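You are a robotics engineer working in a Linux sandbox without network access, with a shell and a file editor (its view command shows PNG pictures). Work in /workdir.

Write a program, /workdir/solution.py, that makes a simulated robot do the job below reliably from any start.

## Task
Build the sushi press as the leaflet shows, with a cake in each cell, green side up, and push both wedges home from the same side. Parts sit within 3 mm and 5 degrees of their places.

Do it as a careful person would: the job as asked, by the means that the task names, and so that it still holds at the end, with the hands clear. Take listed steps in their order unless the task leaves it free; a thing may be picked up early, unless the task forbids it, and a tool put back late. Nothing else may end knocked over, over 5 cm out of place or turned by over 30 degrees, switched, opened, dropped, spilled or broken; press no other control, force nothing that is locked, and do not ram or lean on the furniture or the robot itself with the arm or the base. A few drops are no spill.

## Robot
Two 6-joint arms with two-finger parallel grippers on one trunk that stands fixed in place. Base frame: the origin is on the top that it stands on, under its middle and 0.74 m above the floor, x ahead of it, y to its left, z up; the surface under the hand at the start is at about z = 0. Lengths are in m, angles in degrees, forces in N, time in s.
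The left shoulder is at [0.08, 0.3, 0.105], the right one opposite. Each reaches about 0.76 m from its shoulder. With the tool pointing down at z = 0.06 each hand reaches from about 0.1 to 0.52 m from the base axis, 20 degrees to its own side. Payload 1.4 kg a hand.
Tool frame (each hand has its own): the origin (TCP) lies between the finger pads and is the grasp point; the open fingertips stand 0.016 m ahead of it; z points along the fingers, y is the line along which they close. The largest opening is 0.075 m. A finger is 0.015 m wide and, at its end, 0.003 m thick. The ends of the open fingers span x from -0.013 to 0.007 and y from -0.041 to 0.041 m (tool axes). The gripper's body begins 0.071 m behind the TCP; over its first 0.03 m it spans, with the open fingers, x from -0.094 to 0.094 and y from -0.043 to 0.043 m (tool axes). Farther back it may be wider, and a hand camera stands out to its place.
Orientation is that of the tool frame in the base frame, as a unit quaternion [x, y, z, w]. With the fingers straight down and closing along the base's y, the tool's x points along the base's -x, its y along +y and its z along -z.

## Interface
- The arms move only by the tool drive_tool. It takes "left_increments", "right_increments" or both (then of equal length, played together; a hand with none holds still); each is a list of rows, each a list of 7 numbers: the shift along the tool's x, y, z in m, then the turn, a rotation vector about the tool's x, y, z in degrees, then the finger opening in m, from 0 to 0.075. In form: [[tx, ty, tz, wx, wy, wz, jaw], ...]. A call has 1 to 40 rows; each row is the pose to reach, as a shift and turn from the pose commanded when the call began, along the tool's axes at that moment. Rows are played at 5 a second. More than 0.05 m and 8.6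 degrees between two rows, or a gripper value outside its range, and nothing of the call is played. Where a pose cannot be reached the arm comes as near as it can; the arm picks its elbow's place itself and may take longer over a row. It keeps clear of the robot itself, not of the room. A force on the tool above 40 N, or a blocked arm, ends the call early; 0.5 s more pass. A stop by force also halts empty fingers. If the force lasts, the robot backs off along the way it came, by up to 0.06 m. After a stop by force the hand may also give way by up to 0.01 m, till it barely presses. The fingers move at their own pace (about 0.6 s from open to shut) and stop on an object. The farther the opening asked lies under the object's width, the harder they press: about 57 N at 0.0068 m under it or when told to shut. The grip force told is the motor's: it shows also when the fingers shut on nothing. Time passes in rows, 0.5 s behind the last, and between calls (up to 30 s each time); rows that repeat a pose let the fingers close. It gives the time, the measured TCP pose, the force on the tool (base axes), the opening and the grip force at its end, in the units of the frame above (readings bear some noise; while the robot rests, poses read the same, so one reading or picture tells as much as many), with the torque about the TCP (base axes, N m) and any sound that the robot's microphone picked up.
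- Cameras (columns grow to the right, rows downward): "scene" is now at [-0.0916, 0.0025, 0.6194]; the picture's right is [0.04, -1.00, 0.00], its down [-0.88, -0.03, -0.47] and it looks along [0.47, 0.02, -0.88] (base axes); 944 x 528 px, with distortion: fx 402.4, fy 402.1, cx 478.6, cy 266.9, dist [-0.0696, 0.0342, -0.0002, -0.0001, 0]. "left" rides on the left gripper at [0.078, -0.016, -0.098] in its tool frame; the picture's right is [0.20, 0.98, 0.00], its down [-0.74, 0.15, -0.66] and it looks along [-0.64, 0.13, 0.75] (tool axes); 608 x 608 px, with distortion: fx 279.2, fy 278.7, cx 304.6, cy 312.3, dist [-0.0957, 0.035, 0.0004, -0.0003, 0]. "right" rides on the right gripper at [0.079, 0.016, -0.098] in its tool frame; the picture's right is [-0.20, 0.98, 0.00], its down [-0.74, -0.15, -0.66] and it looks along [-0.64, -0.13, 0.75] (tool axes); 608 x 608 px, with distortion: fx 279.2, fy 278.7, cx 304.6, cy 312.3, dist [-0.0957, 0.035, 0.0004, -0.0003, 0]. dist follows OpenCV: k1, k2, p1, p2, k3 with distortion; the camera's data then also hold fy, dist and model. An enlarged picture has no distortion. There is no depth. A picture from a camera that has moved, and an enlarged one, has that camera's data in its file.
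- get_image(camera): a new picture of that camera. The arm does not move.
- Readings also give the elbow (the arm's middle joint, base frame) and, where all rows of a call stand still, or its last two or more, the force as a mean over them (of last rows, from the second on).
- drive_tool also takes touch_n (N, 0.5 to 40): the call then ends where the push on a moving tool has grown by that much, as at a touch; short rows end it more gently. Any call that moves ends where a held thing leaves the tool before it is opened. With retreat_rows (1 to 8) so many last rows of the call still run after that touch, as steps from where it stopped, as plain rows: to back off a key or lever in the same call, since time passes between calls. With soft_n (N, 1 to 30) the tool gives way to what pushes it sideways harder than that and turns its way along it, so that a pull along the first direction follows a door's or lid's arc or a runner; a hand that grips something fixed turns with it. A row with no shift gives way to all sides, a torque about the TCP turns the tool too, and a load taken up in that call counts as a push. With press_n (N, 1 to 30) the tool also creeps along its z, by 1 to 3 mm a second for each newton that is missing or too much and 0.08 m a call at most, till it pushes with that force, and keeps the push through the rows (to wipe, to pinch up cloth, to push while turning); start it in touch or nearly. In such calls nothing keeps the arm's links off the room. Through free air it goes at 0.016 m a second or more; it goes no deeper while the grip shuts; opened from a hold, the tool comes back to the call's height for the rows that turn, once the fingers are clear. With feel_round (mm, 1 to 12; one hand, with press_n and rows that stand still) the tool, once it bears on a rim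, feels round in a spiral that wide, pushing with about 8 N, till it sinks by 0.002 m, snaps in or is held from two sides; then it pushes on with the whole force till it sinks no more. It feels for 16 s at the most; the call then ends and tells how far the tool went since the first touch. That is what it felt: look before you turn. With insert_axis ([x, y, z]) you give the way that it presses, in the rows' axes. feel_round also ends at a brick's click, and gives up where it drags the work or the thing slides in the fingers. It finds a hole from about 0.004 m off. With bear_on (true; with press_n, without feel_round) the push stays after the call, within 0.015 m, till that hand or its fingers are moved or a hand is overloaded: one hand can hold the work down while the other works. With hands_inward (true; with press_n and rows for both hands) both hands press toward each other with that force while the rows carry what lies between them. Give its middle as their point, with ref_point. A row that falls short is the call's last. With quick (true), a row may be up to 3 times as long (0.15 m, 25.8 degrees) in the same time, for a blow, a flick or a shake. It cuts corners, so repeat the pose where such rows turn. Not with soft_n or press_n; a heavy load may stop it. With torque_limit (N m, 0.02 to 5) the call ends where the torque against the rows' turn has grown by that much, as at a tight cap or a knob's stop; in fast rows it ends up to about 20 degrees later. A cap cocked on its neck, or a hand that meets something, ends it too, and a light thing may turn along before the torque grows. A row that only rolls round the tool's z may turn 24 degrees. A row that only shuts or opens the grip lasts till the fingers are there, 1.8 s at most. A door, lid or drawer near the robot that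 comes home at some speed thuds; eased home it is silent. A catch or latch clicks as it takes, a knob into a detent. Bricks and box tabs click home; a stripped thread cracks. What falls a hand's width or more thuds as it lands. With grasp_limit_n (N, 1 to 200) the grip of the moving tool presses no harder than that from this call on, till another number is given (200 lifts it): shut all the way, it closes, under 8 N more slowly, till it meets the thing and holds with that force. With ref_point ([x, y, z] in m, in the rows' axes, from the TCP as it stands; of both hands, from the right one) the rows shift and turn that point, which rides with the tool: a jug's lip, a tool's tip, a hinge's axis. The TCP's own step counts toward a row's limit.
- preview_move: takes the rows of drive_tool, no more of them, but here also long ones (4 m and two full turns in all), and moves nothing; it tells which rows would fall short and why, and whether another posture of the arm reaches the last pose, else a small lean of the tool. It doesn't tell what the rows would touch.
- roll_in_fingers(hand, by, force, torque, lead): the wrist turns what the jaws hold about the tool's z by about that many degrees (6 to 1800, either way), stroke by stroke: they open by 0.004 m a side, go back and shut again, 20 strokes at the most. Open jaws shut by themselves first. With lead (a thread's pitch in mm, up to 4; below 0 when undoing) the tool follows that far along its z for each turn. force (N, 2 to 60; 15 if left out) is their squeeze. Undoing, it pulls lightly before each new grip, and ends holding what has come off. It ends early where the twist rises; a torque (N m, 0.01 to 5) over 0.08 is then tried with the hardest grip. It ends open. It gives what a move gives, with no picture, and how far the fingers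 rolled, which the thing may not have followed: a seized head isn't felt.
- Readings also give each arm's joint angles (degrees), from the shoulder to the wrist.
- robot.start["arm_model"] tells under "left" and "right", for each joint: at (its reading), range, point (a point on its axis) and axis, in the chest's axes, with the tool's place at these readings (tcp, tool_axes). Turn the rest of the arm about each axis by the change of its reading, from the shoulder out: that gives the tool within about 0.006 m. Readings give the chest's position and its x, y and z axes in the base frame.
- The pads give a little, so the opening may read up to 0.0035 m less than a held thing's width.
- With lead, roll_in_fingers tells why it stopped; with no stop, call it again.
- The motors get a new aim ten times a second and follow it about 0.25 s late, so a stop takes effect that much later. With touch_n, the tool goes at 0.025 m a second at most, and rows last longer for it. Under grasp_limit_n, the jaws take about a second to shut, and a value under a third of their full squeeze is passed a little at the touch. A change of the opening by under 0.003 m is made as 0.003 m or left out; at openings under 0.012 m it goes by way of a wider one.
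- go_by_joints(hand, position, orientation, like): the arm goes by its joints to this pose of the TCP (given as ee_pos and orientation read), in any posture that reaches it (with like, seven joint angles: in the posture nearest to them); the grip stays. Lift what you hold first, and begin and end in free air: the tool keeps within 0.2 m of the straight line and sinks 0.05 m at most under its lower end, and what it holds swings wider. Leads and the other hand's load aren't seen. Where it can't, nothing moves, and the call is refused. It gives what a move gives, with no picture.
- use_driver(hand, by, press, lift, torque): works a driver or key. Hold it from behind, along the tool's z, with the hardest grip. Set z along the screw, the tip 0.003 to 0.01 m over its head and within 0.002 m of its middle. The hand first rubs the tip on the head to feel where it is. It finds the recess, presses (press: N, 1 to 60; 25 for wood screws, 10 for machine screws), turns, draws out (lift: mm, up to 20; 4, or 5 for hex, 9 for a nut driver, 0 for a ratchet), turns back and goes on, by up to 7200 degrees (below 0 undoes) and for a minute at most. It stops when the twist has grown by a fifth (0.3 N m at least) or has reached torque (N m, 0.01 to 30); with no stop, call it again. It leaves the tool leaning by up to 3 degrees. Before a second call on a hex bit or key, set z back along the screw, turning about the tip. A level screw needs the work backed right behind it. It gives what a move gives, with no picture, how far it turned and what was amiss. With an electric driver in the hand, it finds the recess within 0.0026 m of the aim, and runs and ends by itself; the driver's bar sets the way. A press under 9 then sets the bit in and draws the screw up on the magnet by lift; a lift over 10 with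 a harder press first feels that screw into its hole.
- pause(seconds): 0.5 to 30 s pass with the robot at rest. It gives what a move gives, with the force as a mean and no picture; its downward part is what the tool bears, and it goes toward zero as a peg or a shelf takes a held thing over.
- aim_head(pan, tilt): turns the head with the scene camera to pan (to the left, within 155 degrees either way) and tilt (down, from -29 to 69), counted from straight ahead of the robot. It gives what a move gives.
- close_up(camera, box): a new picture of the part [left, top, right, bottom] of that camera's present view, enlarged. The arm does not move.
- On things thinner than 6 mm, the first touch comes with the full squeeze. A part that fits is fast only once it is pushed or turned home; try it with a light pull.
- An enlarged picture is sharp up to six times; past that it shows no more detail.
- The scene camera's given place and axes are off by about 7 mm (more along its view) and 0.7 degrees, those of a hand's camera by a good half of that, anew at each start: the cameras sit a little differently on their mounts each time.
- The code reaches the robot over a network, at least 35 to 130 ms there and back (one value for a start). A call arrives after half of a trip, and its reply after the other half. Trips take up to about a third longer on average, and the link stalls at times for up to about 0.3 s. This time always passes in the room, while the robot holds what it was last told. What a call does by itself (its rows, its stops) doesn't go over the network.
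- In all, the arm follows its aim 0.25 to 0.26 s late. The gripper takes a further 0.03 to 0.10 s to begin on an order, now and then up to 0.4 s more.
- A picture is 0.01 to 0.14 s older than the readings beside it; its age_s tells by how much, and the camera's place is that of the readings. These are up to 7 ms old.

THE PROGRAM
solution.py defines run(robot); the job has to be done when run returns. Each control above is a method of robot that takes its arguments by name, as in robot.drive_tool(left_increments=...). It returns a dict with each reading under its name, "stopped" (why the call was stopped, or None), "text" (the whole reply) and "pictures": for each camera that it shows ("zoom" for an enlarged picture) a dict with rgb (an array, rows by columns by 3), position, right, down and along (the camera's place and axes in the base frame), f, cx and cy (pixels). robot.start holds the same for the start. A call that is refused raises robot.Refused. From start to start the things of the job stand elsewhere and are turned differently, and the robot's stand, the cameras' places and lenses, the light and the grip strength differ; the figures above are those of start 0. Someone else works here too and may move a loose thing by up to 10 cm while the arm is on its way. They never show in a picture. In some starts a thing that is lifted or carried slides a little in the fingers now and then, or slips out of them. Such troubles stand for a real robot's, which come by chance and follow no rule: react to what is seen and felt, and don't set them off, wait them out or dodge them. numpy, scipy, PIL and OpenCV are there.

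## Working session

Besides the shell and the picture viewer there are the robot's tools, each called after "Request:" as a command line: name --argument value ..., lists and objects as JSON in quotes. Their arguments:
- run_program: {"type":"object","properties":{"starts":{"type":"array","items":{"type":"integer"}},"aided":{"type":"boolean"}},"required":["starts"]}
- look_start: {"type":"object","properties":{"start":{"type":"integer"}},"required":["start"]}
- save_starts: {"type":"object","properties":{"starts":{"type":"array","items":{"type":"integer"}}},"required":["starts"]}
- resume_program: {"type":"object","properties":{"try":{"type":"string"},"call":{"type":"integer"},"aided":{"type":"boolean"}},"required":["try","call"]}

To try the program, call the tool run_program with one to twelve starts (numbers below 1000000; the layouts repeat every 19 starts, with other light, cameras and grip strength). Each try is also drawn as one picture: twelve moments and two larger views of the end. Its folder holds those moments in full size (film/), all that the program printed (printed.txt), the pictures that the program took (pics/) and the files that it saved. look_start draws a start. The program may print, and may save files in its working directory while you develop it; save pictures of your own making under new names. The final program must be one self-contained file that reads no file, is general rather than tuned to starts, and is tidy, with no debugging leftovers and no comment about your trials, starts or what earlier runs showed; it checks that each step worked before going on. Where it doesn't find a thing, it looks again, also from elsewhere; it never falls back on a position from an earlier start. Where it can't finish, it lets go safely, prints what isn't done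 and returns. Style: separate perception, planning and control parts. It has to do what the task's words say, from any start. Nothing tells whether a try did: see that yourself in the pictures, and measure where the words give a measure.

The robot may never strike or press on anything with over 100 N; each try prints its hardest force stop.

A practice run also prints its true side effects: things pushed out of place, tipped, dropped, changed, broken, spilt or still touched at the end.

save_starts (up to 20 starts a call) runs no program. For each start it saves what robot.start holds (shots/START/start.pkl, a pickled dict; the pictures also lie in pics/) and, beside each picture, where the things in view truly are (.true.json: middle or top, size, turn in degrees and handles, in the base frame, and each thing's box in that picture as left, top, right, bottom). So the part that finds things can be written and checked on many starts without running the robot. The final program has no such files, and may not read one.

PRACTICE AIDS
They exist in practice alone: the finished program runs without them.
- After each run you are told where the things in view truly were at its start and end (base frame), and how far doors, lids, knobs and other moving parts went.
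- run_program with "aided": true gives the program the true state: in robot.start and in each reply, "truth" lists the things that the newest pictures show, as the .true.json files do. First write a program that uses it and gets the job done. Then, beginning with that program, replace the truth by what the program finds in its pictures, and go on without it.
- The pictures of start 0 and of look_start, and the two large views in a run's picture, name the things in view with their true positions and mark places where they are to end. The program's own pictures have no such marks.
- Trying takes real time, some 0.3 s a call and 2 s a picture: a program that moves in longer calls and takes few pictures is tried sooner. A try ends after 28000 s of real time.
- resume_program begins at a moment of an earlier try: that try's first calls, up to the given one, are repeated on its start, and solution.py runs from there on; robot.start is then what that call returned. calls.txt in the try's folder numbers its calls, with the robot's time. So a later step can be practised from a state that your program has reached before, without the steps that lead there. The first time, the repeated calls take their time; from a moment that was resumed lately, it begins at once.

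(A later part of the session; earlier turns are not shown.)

```bash
cd /workdir && cat src/60_arms.py src/62_eyes.py
```

```text
# ======================================================================================
# Control: the arms
# ======================================================================================
ROW_SHIFT, ROW_TURN, LEG_ROWS = 40 * MM, 8 * DEG, 18


class Trouble(Exception):
    """A step did not work."""


class Rig:
    """The robot and its latest readings."""

    def __init__(self, robot):
        self.robot, self.readings = robot, dict(robot.start)

    def call(self, control, **arguments):
        try:
            reply = getattr(self.robot, control)(**arguments)
        except self.robot.Refused as refusal:
            raise Trouble(f'{control} was refused: {refusal}') from None
        self.readings.update(reply)
        return reply


def legs(side, path):
    """Cuts a path of joint angles at its corners into legs of tool poses, each of which sets off and ends gently."""
    qs = [path[0]]
    for a, b in zip(path, path[1:]):
        count = math.ceil(travel(a, b) / (10 * MM) - 1e-6)
        qs += [a + (b - a) * (i + 1) / count for i in range(count)]
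    poses, steps = [tool_pose(side, q) for q in qs], np.diff(qs, axis=0)
    rows = np.cumsum([0] + [max(*np.divide(distance(A, B), (ROW_SHIFT, ROW_TURN)), np.abs(step).max() / ROW_TURN)
                            for A, B, step in zip(poses, poses[1:], steps)])
    corners = [i + 1 for i, (u, v) in enumerate(zip(steps, steps[1:])) if unit(u) @ unit(v) < math.cos(25 * DEG)]
    ends = rows[[0] + corners + [-1]]
    for begin, end in zip(ends, ends[1:]):
        cuts = np.linspace(begin, end, math.ceil((end - begin) / LEG_ROWS) + 1)
        for first, last in zip(cuts, cuts[1:]):
            shares = np.linspace(0, 1, math.ceil(1.5 * (last - first)) + 3)[1:]
            stations = first + (last - first) * shares ** 2 * (3 - 2 * shares)
            yield [tool_pose(side, q) for q in np.transpose([np.interp(stations, rows, joint) for joint in np.transpose(qs)])]


class Arm:
    """One arm: where it reads that it is, where it truly is, what it holds, and its moves."""

    def __init__(self, rig, side):
        self.rig, self.side, self.jaw = rig, side, WIDEST
        self.calibration = Calibration(side, inverse(self._told_tool()) @ told_pose(rig.robot.start['pictures'][side]))
        self.camera, self.calibrated = Node(np.eye(4)), False
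        self.held, self.held_width = None, 0.0
        self.update(self._told_tool())
        self.command, self.free_moves = self.reading, 0

    def _told_tool(self):
        readings = self.rig.readings
        return pose(readings[f'{self.side}_ee_pos'], Rotation.from_quat(readings[f'{self.side}_orientation']).as_matrix())

    def update(self, reading):
        self.reading, self.q = reading, joint_angles(self.side, reading)
        self.camera.T = self.calibration.tool(self.q) @ self.calibration.mount()

    def tool(self):
        return self.camera.T @ inverse(self.calibration.mount())

    def width(self):
        return self.rig.readings[f'{self.side}_gripper_width']

    def grip(self):
        return Grip(self.held.kind, inverse(self.held.T) @ self.tool(), self.held_width)

    def nodes(self):
        return arm_nodes(self.calibration, self.q, self.width())

    def mover(self, space):
        load = self.held and (inverse(self.tool()) @ self.held.T, PART_CLOUDS[self.held.kind])
        return Mover(self.calibration, space, max(self.jaw, self.width()), load)

    def drive(self, poses, **options):
        """Plays tool poses as the arm would read them; gives the reason if it was stopped.

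        Rows count from the pose last commanded, which is never told: the readings scatter round it, so it is averaged.
        """
        twists = [to_twist(inverse(self.command) @ T) for T in poses]
        rows = [[*map(float, v[:3]), *map(float, v[3:] / DEG), float(self.jaw)] for v in twists]
        stopped = self.rig.call('drive_tool', **{f'{self.side}_increments': rows}, **options)['stopped']
        self.update(self._told_tool())
        if stopped or distance(poses[-1], self.reading)[0] > 6 * MM:
            self.command, self.free_moves = self.reading, 0
        elif np.abs(twists).max() > 1e-4:
            self.free_moves += 1
            self.command = blend(poses[-1], self.reading, max(0.12, 1 / (self.free_moves + 1)))
        if self.held and self.width() < self.held_width - max(4.5 * MM, 0.25 * self.held_width):
            raise Trouble(f'the {self.held.kind} has slipped from the fingers')
        return stopped

    def follow(self, path):
        for leg in legs(self.side, path):
            stopped = self.drive(leg)
            if stopped:
                raise Trouble(f'the {self.side} arm was stopped: {stopped}')

    def slide(self, T, **options):
        """Moves the tool straight to a true pose; gives the reason if it was stopped."""
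        q = self.calibration.joints(T)
        if joint_margin(q) < -1.5 * DEG:
            raise Trouble(f'a pose is beyond the reach of the {self.side} arm')
        goal = tool_pose(self.side, q)
        length, angle = distance(self.command, goal)
        return self.drive(line(self.command, goal, max(8 * MM, length / 38), max(3 * DEG, angle / 38)) + [goal], **options)

    def feel_to(self, T, force):
        """Slides toward a pose till it is there or something is in the way; gives the distance left."""
        left = distance(self.tool(), T)[0]
        for _ in range(8):
            stopped, before = self.slide(T, touch_n=force), left
            left = distance(self.tool(), T)[0]
            if not stopped or before - left < 1 * MM or left < 1 * MM:
                break
        return left

    def set_jaw(self, jaw, **options):
        self.jaw = jaw
        for _ in range(5):
            before = self.width()
            self.drive([self.command], **options)
            if abs(self.width() - jaw) < 1 * MM or abs(self.width() - before) < 0.4 * MM:
                break

    def take_hold(self, body, grip):
        """Notes that a body sits in the fingers as a square grip has it."""
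        body.T = self.tool() @ inverse(grip.square)
        body.ride_on(self.camera)
        self.held, self.held_width = body, grip.width

    def let_go(self, jaw):
        body, self.held = self.held, None
        if body:
            body.ride_on(None)
        self.set_jaw(jaw)


# ======================================================================================
# Perception: taking pictures and keeping the world up to date
# ======================================================================================
SURE, GOOD, FAIR = 0.7, 0.52, 0.45


def box_round(lens, camera, points, margin):
    """The box of a camera's plain picture that holds the points and a margin (m) round them."""
    points = (np.asarray(points)[:, None] + margin * np.vstack([np.eye(3), -np.eye(3)])).reshape(-1, 3)
    local = apply(inverse(camera), points)
    flat = np.clip(local[:, :2] / np.maximum(local[:, 2:], 0.02), -1.4, 1.4)
    square = np.minimum((flat ** 2).sum(1, keepdims=True), 2.0)
    pixels = flat * (1 + lens['dist'][0] * square + lens['dist'][1] * square ** 2) * lens['f'] + (lens['cx'], lens['cy'])
    size = np.array(lens['rgb'].shape[1::-1])
    span = size * np.clip((np.ptp(np.clip(pixels, 0, size), axis=0) / size).max(), 0.22, 1)
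    middle = (np.clip(pixels, 0, size).min(0) + np.clip(pixels, 0, size).max(0)) / 2
    corner = np.clip(middle - span / 2, 0, size - span)
    return [int(v) for v in np.r_[corner, corner + span]]


def carried_over(covariance, source, target):
    """The covariance of one frame's pose as felt in another frame."""
    A = adjoint(inverse(target) @ source)
    return A @ covariance @ A.T


class Eyes:
    """Takes pictures and fits the world and the arms' calibrations to them."""

    def __init__(self, rig, arms, world):
        self.rig, self.arms, self.world = rig, arms, world
        self.lenses, self.whites = rig.robot.start['pictures'], {}
        self.scene = self.scene_prior = None

    def _picture(self, name, camera=None, points=None, margin=0.0):
        lens = self.lenses[name]
        box = [0, 0, *lens['rgb'].shape[1::-1]] if points is None else box_round(lens, camera.T, points, margin)
        return self.rig.call('close_up', camera=name, box=box)['pictures']['zoom']

    def _classified(self, name, view, whole):
        """Whole pictures tell the colour of the table in this camera, by which materials are told apart."""
        whites = self.whites.setdefault(name, [])
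        white = view.table_colour() if whole and len(whites) < 3 else None
        if white is not None:
            whites.append(white)
        view.classify(np.median(whites, axis=0) if whites else np.full(3, np.median(view.coarse)))
        return view

    def aim_head(self, pan):
        self.rig.call('aim_head', pan=float(pan), tilt=58.0)
        self.scene = None

    def scene_view(self, points=None, margin=0.0):
        picture = self._picture('scene', self.scene, points, margin)
        if self.scene is None:
            self.scene = Node(told_pose(picture))
            self.scene_prior = Prior(self.scene, spread((5, 5, 8), 0.6))
        screens = [node for arm in self.arms.values() for node in arm.nodes()]
        return self._classified('scene', View(picture, self.scene, screens, 4 * MM), points is None)

    def hand_view(self, arm, points=None, margin=0.0):
        picture = self._picture(arm.side, arm.camera, points, margin)
        arm.update(told_pose(picture) @ inverse(arm.calibration.told_mount))
        screens = arm.nodes()
        for node in screens[len(LINKS):]:
            node.ride_on(arm.camera)
        view = View(picture, arm.camera, screens[:2] + screens[len(LINKS):-1], (1.2 if arm.calibrated else 4) * MM)
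        return self._classified(arm.side, view, points is None)

    def _learn(self, arm, covariance):
        arm.calibration.learn(arm.q, arm.camera.T, covariance)

    def _expect(self, arm):
        mean, covariance = arm.calibration.expected_camera(arm.q)
        return Prior(arm.camera, covariance, mean)

    # ---------------------------------------------------------------- the scene camera
    def find_base(self):
        """Finds the base in the whole scene picture."""
        view = self.scene_view()
        zone = self.world.zone() if self.world.home is not None else ((0.1, 0.6), (-0.45, 0.45))
        seated = self.world.press()[1:] if self.world.of_kind('base') else []
        found = search({'base': 1}, [view], [], zone, 0.25 if seated else 0.4)
        if not found:
            return None
        T = max((found[0].T @ flip for flip in symmetries('base')), key=lambda T: T[0, 1])
        if self.world.home is None:
            self.world.bodies.append(found[0])
            self.world.home = T[:3, 3] * (1, 1, 0)
        self.world.base.T = T
        return view

    def check_press(self, views=None):
        """Follows small shifts of the press in the scene camera; False if it is not where it was."""
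        base = self.world.base
        views = views or [self.scene_view(base.corners(), 10 * MM)]
        before, pairs = base.T, [(view, body) for view in views for body in self.world.press()]
        share, number, _ = locate(pairs, self.world.bodies, Prior(base, base.level_spread((2, 2, 0.01), (0.01, 0.01, 1))), 2)
        if share < FAIR or number < 150 or np.abs(apply(before, base.shape.corners) - base.corners()).max() < 1.5 * MM:
            base.T = before
        return share >= FAIR or number < 150

    def survey(self, wide=None):
        """Looks the whole table over with the scene camera: forgets what has moved and searches for what is missing."""
        world, first = self.world, wide is not None
        (near, far), (right, left) = world.zone() * (1, 0.97) + ((0.06, 0), (0.04, 0))
        x, y = (near + far) / 2 - 0.04, world.home[1]
        views = [self.scene_view([(a, b, 0) for a in xs for b in ys], 10 * MM)
                 for xs in ((near, x), (x, far)) for ys in ((right + 0.08, y), (y, left - 0.08))]
        views.append(wide or self.scene_view())
        if first:
            self._level_scene(views)
        elif not self.check_press(views) and not (self.find_base() and self.check_press(views)):
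            raise Trouble('the press is not to be seen')
        for body in world.loose() + ([] if first else world.of_kind(*BOARDS)):
            traces = trace_all([(view, body) for view in views], world.bodies, 5)
            share, number = agreement(traces, 2.5)
            if share < 0.45 or number < 25:
                world.bodies.remove(body)
        for kinds in SEARCH_ROUNDS[1:]:
            world.bodies += search(world.missing(kinds), views, world.bodies, world.zone(), 0.4 if kinds == BOARDS else 0.47)
            if first and kinds == BOARDS:
                self._level_scene(views)
                self._find_leaflet(views)
        if first:
            self._level_scene(views)
        return views[-1]

    def _level_scene(self, views):
        """Corrects the scene camera's pose so that the things found lie flat on the table."""
        world, things = self.world, [body for body in self.world.bodies if body.kind != 'leaflet']
        for reach in (6, 4):
            priors = [(world.ground() if body.kind in RESTS else Ground([])).resting_prior(body, 20, 5) for body in things]
            refine([(view, body) for view in views for body in things], world.bodies, priors + [self.scene_prior], reach)
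        for body in world.of_kind('base', *BOARDS):
            body.T = Ground([]).resting_prior(body, 1, 1).mean

    def _find_leaflet(self, views):
        """The leaflet stands behind the press; where it isn't made out, the arms keep further off."""
        leaflet = Body('leaflet', pose(self.world.home + (0.164, 0, 0)))
        prior = Prior(leaflet, spread((18, 18, 1), (0.3, 1, 4)))
        if locate([(view, leaflet) for view in views], self.world.bodies + [leaflet], prior, 5)[0] < GOOD:
            leaflet.T = moved(prior.mean, -0.02 * X)
        self.world.bodies.append(leaflet)

    # ---------------------------------------------------------------- the hands' cameras
    def fit_press(self, arm, views, without=None):
        """Finds where the hand's camera is against the press; False if the press doesn't show as it should."""
        pairs = [(view, body) for view in views for body in self.world.press() if body is not without]
        before, prior = arm.camera.T, self._expect(arm)
        wider = Prior(arm.camera, prior.covariance + carried_over(spread((1.5, 1.5, 0.5), 0.3), self.world.base.T, before), prior.mean)
        share, number, _ = locate(pairs, self.world.bodies, wider, 3 if arm.calibrated else 8)
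        if share < FAIR or number < 100:
            arm.camera.T = before
            return False
        self._learn(arm, refine(pairs, self.world.bodies, [prior], 4)[1][arm.camera])
        return True

    def fit_held(self, arm, view):
        """Finds how the held part sits in the fingers; False if it doesn't show there."""
        body, before = arm.held, arm.held.T
        pads, fits = inverse(before) @ arm.tool() @ PAD, []
        for shifts, turns in (((2, 1.5, 2), (1.2, 2.5, 1.2)), ((8, 2, 8), (3, 12, 3))):
            body.T = before
            share, number, _ = locate([(view, body)], self.world.bodies, Prior(body, spread(shifts, turns, pads)), 4)
            fits.append((share * (number > 30) - 0.03 * len(fits), body.T))
            if fits[-1][0] > SURE - 0.05:
                break
        share, T = max(fits, key=lambda fit: fit[0])
        body.T = T if share > FAIR else before
        return share > FAIR

    def learn_from_grip(self, arm, grip):
        """The part's faces lie against the pads, which shows where the camera is on the hand."""
        mount = inverse(arm.held.T @ grip.square) @ arm.camera.T
        arm.calibration.learn_mount(mount, spread((50, 0.5, 50), (1, 30, 1), inverse(mount) @ PAD))
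        arm.calibration.pin(arm.q, arm.camera.T)

    def fit_loose(self, arm, body):
        """Finds a loose part near where it should be, from close by; False if it isn't there."""
        world, view = self.world, self.hand_view(arm, body.corners(), 22 * MM)
        camera_prior, prior = self._expect(arm), world.ground().resting_prior(body, 2, 2)
        play = carried_over(camera_prior.covariance, arm.camera.T, body.T) + spread(1.5, min(4.0, 0.1 / body.shape.radius))
        share, number, _ = locate([(view, body)], world.bodies, Prior(body, prior.covariance + play), 5)
        if share < SURE - 0.1 * (body.kind != 'wedge'):
            rival = self._search_near(body, [view], 40 * MM)
            if rival and rival.agreement > share + 0.03:
                body.T = rival.T
                return True
        if share < GOOD or number < 40:
            return False
        before = arm.camera.T, body.T
        covariances = refine([(view, body)], world.bodies, [camera_prior, prior], 4)[1]
        if camera_prior.cost() + prior.cost() < 25:
            self._learn(arm, covariances[arm.camera])
        else:
            arm.camera.T, body.T = before
        return True

    def _search_near(self, body, views, reach):
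        others = [b for b in self.world.bodies if b is not body]
        found = search({body.kind: 1}, views, others, body.middle()[:2, None] + (-reach, reach))
        return found[0] if found else None

    def find_again(self, arm, body):
        """Searches the hand's whole picture for a part that has gone from its place; forgets it if it isn't there."""
        found = self._search_near(body, [self.hand_view(arm)], 0.14)
        if found:
            body.T = found.T
        else:
            self.world.bodies.remove(body)

    def fit_seated(self, arm, slot, fall):
        """Finds a part that was let go that far out of its slot; False if it doesn't show near there."""
        body, base = slot.body, self.world.base
        view = self.hand_view(arm, body.corners(), 30 * MM)
        self.fit_press(arm, [view], without=body)
        home, fits = body.T, []
        for out in dict.fromkeys((0.0, fall / 2, fall)):
            body.T = moved(home, out * base.T[:3, :3] @ slot.way)
            prior = Prior(body, body.level_spread(2 + out / (4 * MM), min(4.0, 0.15 / body.shape.radius)))
            fits.append((locate([(view, body)], self.world.bodies, prior, 3)[0] - 0.02 * len(fits), body.T))
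        share, body.T = max(fits, key=lambda fit: fit[0])
        return share > FAIR

    def search_missing(self, arm):
        """Searches the hand's whole picture for whatever is missing; gives the view."""
        view = self.hand_view(arm)
        for kinds in SEARCH_ROUNDS[2:]:
            self.world.bodies += search(self.world.missing(kinds), [view], self.world.bodies, self.world.zone())
        return view
```

```bash
cd /workdir && cat src/70_job.py src/52_grips.py
```

```text
# ======================================================================================
# Control: the job
# ======================================================================================
FOLDED = np.array([0, 0, 0, 70, 0, 0]) * DEG
SQUEEZE, SOFT_SQUEEZE = 40.0, 4.5
LIGHT_TOUCH, FIRM_TOUCH = 4.0, 8.0
MOVES_PER_SLOT = 10


class Job:
    """Builds the press slot by slot, and looks after each step whether it worked."""

    def __init__(self, robot):
        self.rig, self.world = Rig(robot), World()
        self.arms = {side: Arm(self.rig, side) for side in SIDES}
        self.calibrations = {side: arm.calibration for side, arm in self.arms.items()}
        self.eyes = Eyes(self.rig, self.arms, self.world)

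    # ---------------------------------------------------------------- getting about
    def mover(self, arm):
        others = [node for other in self.arms.values() if other is not arm for node in other.nodes()]
        return arm.mover(Space(self.world.obstacles(without=arm.held) + others))

    def travel(self, arm, q):
        margins = (10 * MM, 5 * MM) if arm.calibrated else (24 * MM, 14 * MM)
        path = self.mover(arm).path(arm.q, q, margins)
        if path is None:
            raise Trouble(f'no free way for the {arm.side} arm')
        arm.follow(path)

    def park(self, arm):
        if travel(arm.q, PARKED[arm.side]) > 30 * MM:
            self.travel(arm, PARKED[arm.side])

    def use(self, side):
        """Gets the other arm out of the way and this one ready."""
        arm = self.arms[side]
        for other in self.arms.values():
            if other is not arm:
                self.park(other)
        if not arm.calibrated:
            self.calibrate(arm)
        return arm

    def calibrate(self, arm):
        """Looks at the press from postures that tell most about where the arm truly is."""
        base, good = self.world.base, 0
        arm.set_jaw(WIDEST)
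        postures = self.mover(arm).viewpoints(base.T[:3, 3] + 0.04 * Z, (0.2, 0.32), [], 60)
        while good < 5:
            if len(postures) < 8 - good:
                raise Trouble(f'the {arm.side} camera does not make out the press')
            gains = [np.linalg.slogdet(arm.calibration.expected_camera(q)[1])[1] - 2 * travel(arm.q, q) for q in postures]
            self.travel(arm, postures.pop(int(np.argmax(gains))))
            view = self.eyes.hand_view(arm, base.corners() if good > 1 else None, 10 * MM)
            good += self.eyes.fit_press(arm, [view])
        arm.calibrated = True

    # ---------------------------------------------------------------- finding things
    def prepare(self):
        for arm in self.arms.values():
            arm.follow([arm.q, FOLDED, PARKED[arm.side]])
        pan = self.rig.readings['head pan, tilt'][0]
        for change in (0, 15, -15, 35, -35):
            self.eyes.aim_head(pan + change)
            wide = self.eyes.find_base()
            if wide:
                self.sweep(self.eyes.survey(wide))
                return
        raise Trouble('the base of the press is not to be seen')

    def survey(self, kind):
        for arm in self.arms.values():
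            self.park(arm)
        self.sweep(self.eyes.survey(), kind)

    def sweep(self, wide, needed=None):
        """Searches with the hands' cameras for missing parts where the scene camera could not see; for a needed kind, everywhere."""
        grid = np.stack(np.meshgrid(*[np.arange(*span, 0.02) for span in self.world.zone()], [0.02], indexing='ij'), -1)[:, :, 0]
        spots = grid.reshape(-1, 3)
        weights = np.where(wide.inside(wide.project(spots), 10) & wide.unhidden(spots, self.world.bodies), 1.0, 8.0)
        weights[(spots[:, 0] < 0.04) | ~in_sight(spots.mean(0) + 100 * Z, spots, self.world.obstacles()[1:], 0.0)] = 0.0
        for _ in range(14):
            urgent = needed and not any(body.kind == needed for body in self.world.loose())
            if not self.world.missing(RESTS) or self.holder() or not (urgent or (weights > 1).sum() > 12):
                return
            target = spots[(ndimage.gaussian_filter(weights.reshape(grid.shape[:2]), 3).ravel() * (weights > 0)).argmax()]
            weights[np.linalg.norm(spots - target, axis=1) < 0.05] = 0.0
            arm = self.use('left' if target[1] > 0 else 'right')
            arm.set_jaw(WIDEST)
            postures = self.mover(arm).viewpoints(target, (0.2, 0.33), self.world.obstacles()[1:], 12)
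            if postures:
                self.travel(arm, min(postures, key=lambda q: travel(arm.q, q)))
                view = self.eyes.search_missing(arm)
                near = np.linalg.norm(spots - arm.camera.T[:3, 3], axis=1) < 0.42
                weights[near & view.inside(view.project(spots), 50) & view.unhidden(spots, self.world.bodies)] = 0.0

    # ---------------------------------------------------------------- taking a part
    def pick(self, slot):
        choice = choose_part(self.world, self.calibrations, slot)
        if choice is None:
            raise Trouble(f'no {slot.kind} can be taken')
        router, visit = choice
        arm, body = self.use(visit.side), router.body
        if arm.jaw < visit.jaw - 1 * MM or arm.jaw > visit.jaw + 1 * MM:
            self.back_off(arm)
            arm.set_jaw(visit.jaw)
        self.travel(arm, arm.calibration.joints(moved(visit.T, visit.away)))
        if not self.eyes.fit_loose(arm, body):
            self.eyes.find_again(arm, body)
            return
        planned, visit = visit, router.take(arm.side, visit.grip, body.T)
        if visit is None or np.greater(distance(visit.T, planned.T), (9 * MM, 12 * DEG)).any():
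            return
        self.grasp(arm, body, visit)

    def back_off(self, arm):
        way = self.mover(arm).way_out(arm.q, 20 * MM)
        if way:
            arm.follow(way)

    def grasp(self, arm, body, visit):
        soft, grip = body.kind == 'cake', visit.grip
        arm.jaw = visit.jaw
        arm.slide(moved(visit.T, visit.away))
        arm.feel_to(moved(visit.T, 4 * MM * unit(visit.away)), LIGHT_TOUCH)
        if arm.feel_to(visit.T, LIGHT_TOUCH) > 3 * MM:
            arm.slide(moved(visit.T, visit.away))
            raise Trouble(f'the fingers met something on their way to the {body.kind}')
        arm.set_jaw(0.0, grasp_limit_n=SOFT_SQUEEZE if soft else SQUEEZE)
        if not grip.width - 4.5 * MM < arm.width() < grip.width + 3 * MM:
            arm.set_jaw(max(visit.jaw, min(arm.width() + 6 * MM, WIDEST)))
            arm.slide(moved(visit.T, visit.away))
            raise Trouble(f'the fingers did not close on the {body.kind} as they should')
        arm.take_hold(body, grip)
        arm.slide(moved(arm.tool(), FIRST_LIFT * Z))
        if not self.eyes.fit_held(arm, self.eyes.hand_view(arm, body.corners(), 10 * MM)):
            raise Trouble(f'the {body.kind} does not show in the fingers')
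        if not soft and not grip.askew.any():
            self.eyes.learn_from_grip(arm, grip)

    # ---------------------------------------------------------------- putting it down
    def put(self, arm, slot):
        if not self.eyes.check_press():
            raise Trouble('the press is not where it was')
        router = Router(self.world, self.calibrations, arm.held, slot)
        visit = router.next_visit(arm.side, arm.grip())
        if visit is None:
            raise Trouble(f'no place for the {arm.held.kind} as it is held')
        if visit.drop is None:
            self.set_down(arm, visit)
        else:
            self.insert(arm, slot, router, visit)

    def carry_to(self, arm, part):
        self.travel(arm, arm.calibration.joints(part @ arm.grip().T))

    def look_at_held(self, arm, *points):
        view = self.eyes.hand_view(arm, np.vstack([arm.held.corners(), *points]), 15 * MM)
        if not self.eyes.fit_held(arm, view):
            raise Trouble(f'the {arm.held.kind} does not show in the fingers')
        return view

    def release(self, arm, visit):
        arm.let_go(visit.jaw)
        if arm.slide(moved(arm.tool(), visit.away)):
            raise Trouble('the opened hand is caught')

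    def set_down(self, arm, visit):
        body = arm.held
        self.carry_to(arm, moved(visit.part, 25 * MM * Z))
        self.look_at_held(arm)
        arm.slide(moved(visit.part, 12 * MM * Z) @ arm.grip().T)
        arm.feel_to(moved(visit.part, -3 * MM * Z) @ arm.grip().T, LIGHT_TOUCH)
        self.release(arm, visit)
        body.T = self.world.ground().resting_prior(body, 1, 1).mean
        body.rested.append(body.T)

    def insert(self, arm, slot, router, visit):
        body, base = arm.held, self.world.base
        home = inverse(base.T) @ moved(visit.part, -visit.drop * router.way)

        def part_at(out):
            return base.T @ moved(home, out * slot.way)
        self.carry_to(arm, part_at(slot.clear))
        self.align(arm, part_at(slot.clear), part_at(0))
        visit = router.seat(arm.side, arm.grip())
        if visit is None or distance(visit.part, part_at(0))[1] > 1:
            return
        if slot.clear > slot.entry + 15 * MM:
            arm.feel_to(part_at(slot.entry + 5 * MM) @ arm.grip().T, LIGHT_TOUCH)
            self.align(arm, part_at(slot.entry + 5 * MM), part_at(0))
        beyond = 0.0 if visit.drop else 1.5 * MM
        for _ in range(4):
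            left = arm.feel_to(part_at(visit.drop - beyond) @ arm.grip().T, LIGHT_TOUCH if body.kind == 'cake' else FIRM_TOUCH)
            if left < beyond + 2.5 * MM:
                break
            print(f'The {slot.name} stuck {(left - beyond) / MM:.0f} mm short of its place.')
            arm.slide(part_at(slot.entry + 5 * MM) @ arm.grip().T)
            self.align(arm, part_at(slot.entry + 5 * MM), part_at(0))
        else:
            arm.slide(part_at(slot.clear) @ arm.grip().T)
            return
        self.release(arm, visit)
        self.world.seat(slot, body)
        self.confirm(arm, slot, visit.drop)

    def align(self, arm, part, home):
        """Brings the held part to a pose by the press, as the hand's camera sees them both."""
        corners = arm.held.shape.corners
        for _ in range(4):
            view = self.look_at_held(arm, apply(home, corners))
            if not self.eyes.fit_press(arm, [view]) and not self.eyes.fit_press(arm, [self.eyes.hand_view(arm)]):
                raise Trouble('the press does not show where it should')
            error = np.linalg.norm(arm.held.corners() - apply(part, corners), axis=1).max()
            if error > 0.6 * MM:
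                arm.feel_to(part @ arm.grip().T, FIRM_TOUCH)
            if error < 2.5 * MM:
                return

    def confirm(self, arm, slot, fall):
        """Looks whether the part sits in its place; if not, it counts as loose again."""
        body, seen = slot.body, self.eyes.fit_seated(arm, slot, fall)
        offset, angle = slot.offset(self.world.base, body)
        if seen and np.abs(offset).max() < (3.5 if body.kind == 'cake' else 2) * MM and angle < 4 * DEG:
            self.world.seat(slot, body)
            return
        slot.body = None
        body.ride_on(None)
        print(f'The {slot.name} does not sit in its place.')

    # ---------------------------------------------------------------- the whole
    def holder(self):
        return next((arm for arm in self.arms.values() if arm.held), None)

    def recover(self, slot):
        for arm in self.arms.values():
            if arm.held and arm.width() < arm.held_width - max(4.5 * MM, 0.25 * arm.held_width):
                self.world.bodies.remove(arm.held)
                arm.held = None
        self.survey(slot.kind)

    def fill(self, slot):
        troubled = False
        for _ in range(MOVES_PER_SLOT):
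            try:
                if troubled or not (self.holder() or any(body.kind == slot.kind for body in self.world.loose())):
                    self.recover(slot)
                troubled = False
                if self.holder():
                    self.put(self.holder(), slot)
                else:
                    self.pick(slot)
            except Trouble as trouble:
                print(f'{slot.name}: {trouble}.')
                troubled = True
            if slot.body:
                return True
        return False

    def build(self):
        self.prepare()
        for slot in self.world.slots:
            if not slot.body and not self.fill(slot):
                return

    def leave(self):
        for arm in self.arms.values():
            self.park(arm)


def run(robot):
    job = Job(robot)
    try:
        job.build()
        job.leave()
    except Trouble as trouble:
        print(f'Giving up: {trouble}.')
    undone = [slot.name for slot in job.world.slots if not slot.body]
    print('Not in place: ' + ', '.join(undone) + '.' if undone else 'The press is built.')

# ======================================================================================
# Planning: ways to hold each kind of part
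# ======================================================================================
WIDEST = 75 * MM
PAD = pose((1.5 * MM, 0, 8 * MM))
OFF_PAD = inverse(PAD)
PAD_SPACING = 2.0
PAD_POINTS = MM * np.array([(x, 0, z) for z in np.arange(-9, 16, PAD_SPACING)
                            for x in np.arange(6, -18 + 0.875 * max(z, 0), -PAD_SPACING)])


def cross_wall_pinches(thickness):
    return [(1, thickness, 0, [(x, 0, 30) for x in (0, -8, 8, -16, 16, -46, 46)] + [(x, 0, 7) for x in (0, -14, 14)]),
            (2, 38, 0.5, [(x, 0, 19) for x in (0, -17, 17, -44, 44)]),
            (0, 54.8, 2, [(0, 0, 6)])]


# Pairs of opposite faces: their axis, their distance, a price for using them, and points midway between them (mm).
PINCHES = {'long wall': [(1, 10, 0, [(x, 0, z) for x in (0, -56, 56) for z in (36, 8)]),
                         (2, 44, 1, [(x, 0, 22) for x in (0, -56, 56)]),
                         (0, 48.8, 1, [(x, 0, 38) for x in (0, -56, 56)]),
                         (0, 11.4, 1, [(x, 0, 38) for x in (-97.3, 97.3)])],
           'end wall': cross_wall_pinches(10),
           'divider': cross_wall_pinches(6),
           'cake': [(1, 50, 0, [(x, 0, z) for x in (0, -13, 13) for z in (23, 8)]),
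                    (0, 45, 0, [(0, y, z) for y in (0, -15, 15) for z in (23, 8)]),
                    (2, 29.8, 1, [(0, 0, 14.9), (0, -15, 14.9), (0, 15, 14.9), (-18, 0, 14.9), (18, 0, 14.9)])],
           'lid': [(1, 15.8, 0, [(x, 0, 35) for x in (0, -25, 25, -50, 50)]),
                   (1, 29.6, 0.5, [(x, 0, 25) for x in (0, -40, 40, -72, 72)]),
                   (1, 54.4, 1, [(x, 0, 9) for x in (0, -56, 56)]),
                   (2, 38, 1, [(x, 0, 19) for x in (0, -50, 50)]),
                   (0, 48.8, 1, [(0, y, 8) for y in (-20, 20)])],
           'bar': [(1, 30, 0, [(x, 0, 8) for x in (0, -20, 20, -40, 40, -65, 65, -90, 90)]),
                   (2, 14, 1, [(x, y, 7) for x in (0, -50, 50) for y in (-8, 8)])],
           'wedge': [(0, 13.8, 0, [(0, y, z) for y in (-19, -24) for z in (11, 15)]),
                     (2, 19.9, 0, [(0, -19, 9.95)]),
                     (0, 8, 1, [(0, 4, 7), (0, 18, 6)]),
                     (1, 60, 1, [(0, 0, 5)])]}


class Grip:
    """The tool's pose in a part's frame, and the part's width between the pads."""

    def __init__(self, kind, T, width):
        self.kind, self.T, self.width, self.gaps = kind, T, width, {}

    def own_gap(self, jaw, mount):
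        """The gap between the opened hand and the part itself."""
        if jaw not in self.gaps:
            self.gaps[jaw] = PART_SPACES[self.kind].gap(hand_clouds(self.T, jaw, mount))
        return self.gaps[jaw]


class Pinch(Grip):
    """A planned grip on a pair of faces, with a price for how poorly it holds.

    The hand may come askew (lean and twist, about its x and z); the part then turns as the pads close, into `square`.
    """

    def __init__(self, kind, faces, square, askew=(0.0, 0.0)):
        axis, width, price = faces[:3]
        super().__init__(kind, square @ PAD @ turn(X, askew[0]) @ turn(Z, askew[1]) @ OFF_PAD if any(askew) else square, width * MM)
        self.faces, self.square, self.askew = faces, square, np.array(askew)
        self.attitude = tuple(np.round(square[:3, 1:3].ravel(), 2))
        shape, points = SHAPES[kind], apply(self.T, PAD_POINTS)
        closing = self.T[:3, 1] / self.T[axis, 1]
        points = points + np.outer(square[axis, 3] - points[:, axis], closing)
        inset = (width / 2 - 1.2) * MM * closing
        held = points[(shape.material_at(points + inset) >= 0) & (shape.material_at(points - inset) >= 0)]
        area, self.cost = len(held) * PAD_SPACING ** 2, math.inf
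        if area >= 24 and np.abs(askew).max() < 38 * DEG:
            lever = np.linalg.norm(held.mean(0) - shape.face_points.mean(0))
            self.cost = (price + max(110 / area, 0.5) + (lever / (45 * MM)) ** 2
                         + (askew[0] / (20 * DEG)) ** 2 + (askew[1] * shape.radius / (15 * MM)) ** 2)

    def varied(self, rng, scale):
        x, z, spin, lean, twist = rng.normal(size=5) * scale * (5 * MM, 2 * MM, 7 * DEG, 10 * DEG, 12 * DEG)
        return Pinch(self.kind, self.faces, self.square @ PAD @ shift(x, 0, z) @ turn(Y, spin) @ OFF_PAD, self.askew + (lean, twist))


@functools.cache
def grips_of(kind):
    """The square grips of a kind of part in which the pads cover enough of it, and their poses as one array."""
    grips = []
    for faces in PINCHES[kind]:
        y, u, v = np.roll(np.eye(3), -faces[0], 0)
        for anchor, angle, depth in itertools.product(faces[3], np.arange(0, 360, 15) * DEG, (-8, -5, -2, 1, 4)):
            z = math.cos(angle) * u + math.sin(angle) * v
            grips += [Pinch(kind, faces, frame((np.array(anchor) + depth * z) * MM, z, closing) @ OFF_PAD) for closing in (y, -y)]
    grips = [grip for grip in grips if grip.cost < math.inf]
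    return grips, np.array([grip.T for grip in grips])


PART_SPACES = {kind: Space([Node(np.eye(4), SHAPES[kind])]) for kind in PINCHES}
PART_CLOUDS = {kind: Cloud(skin(SHAPES[kind].solids, 6 * MM)) for kind in PINCHES}
```

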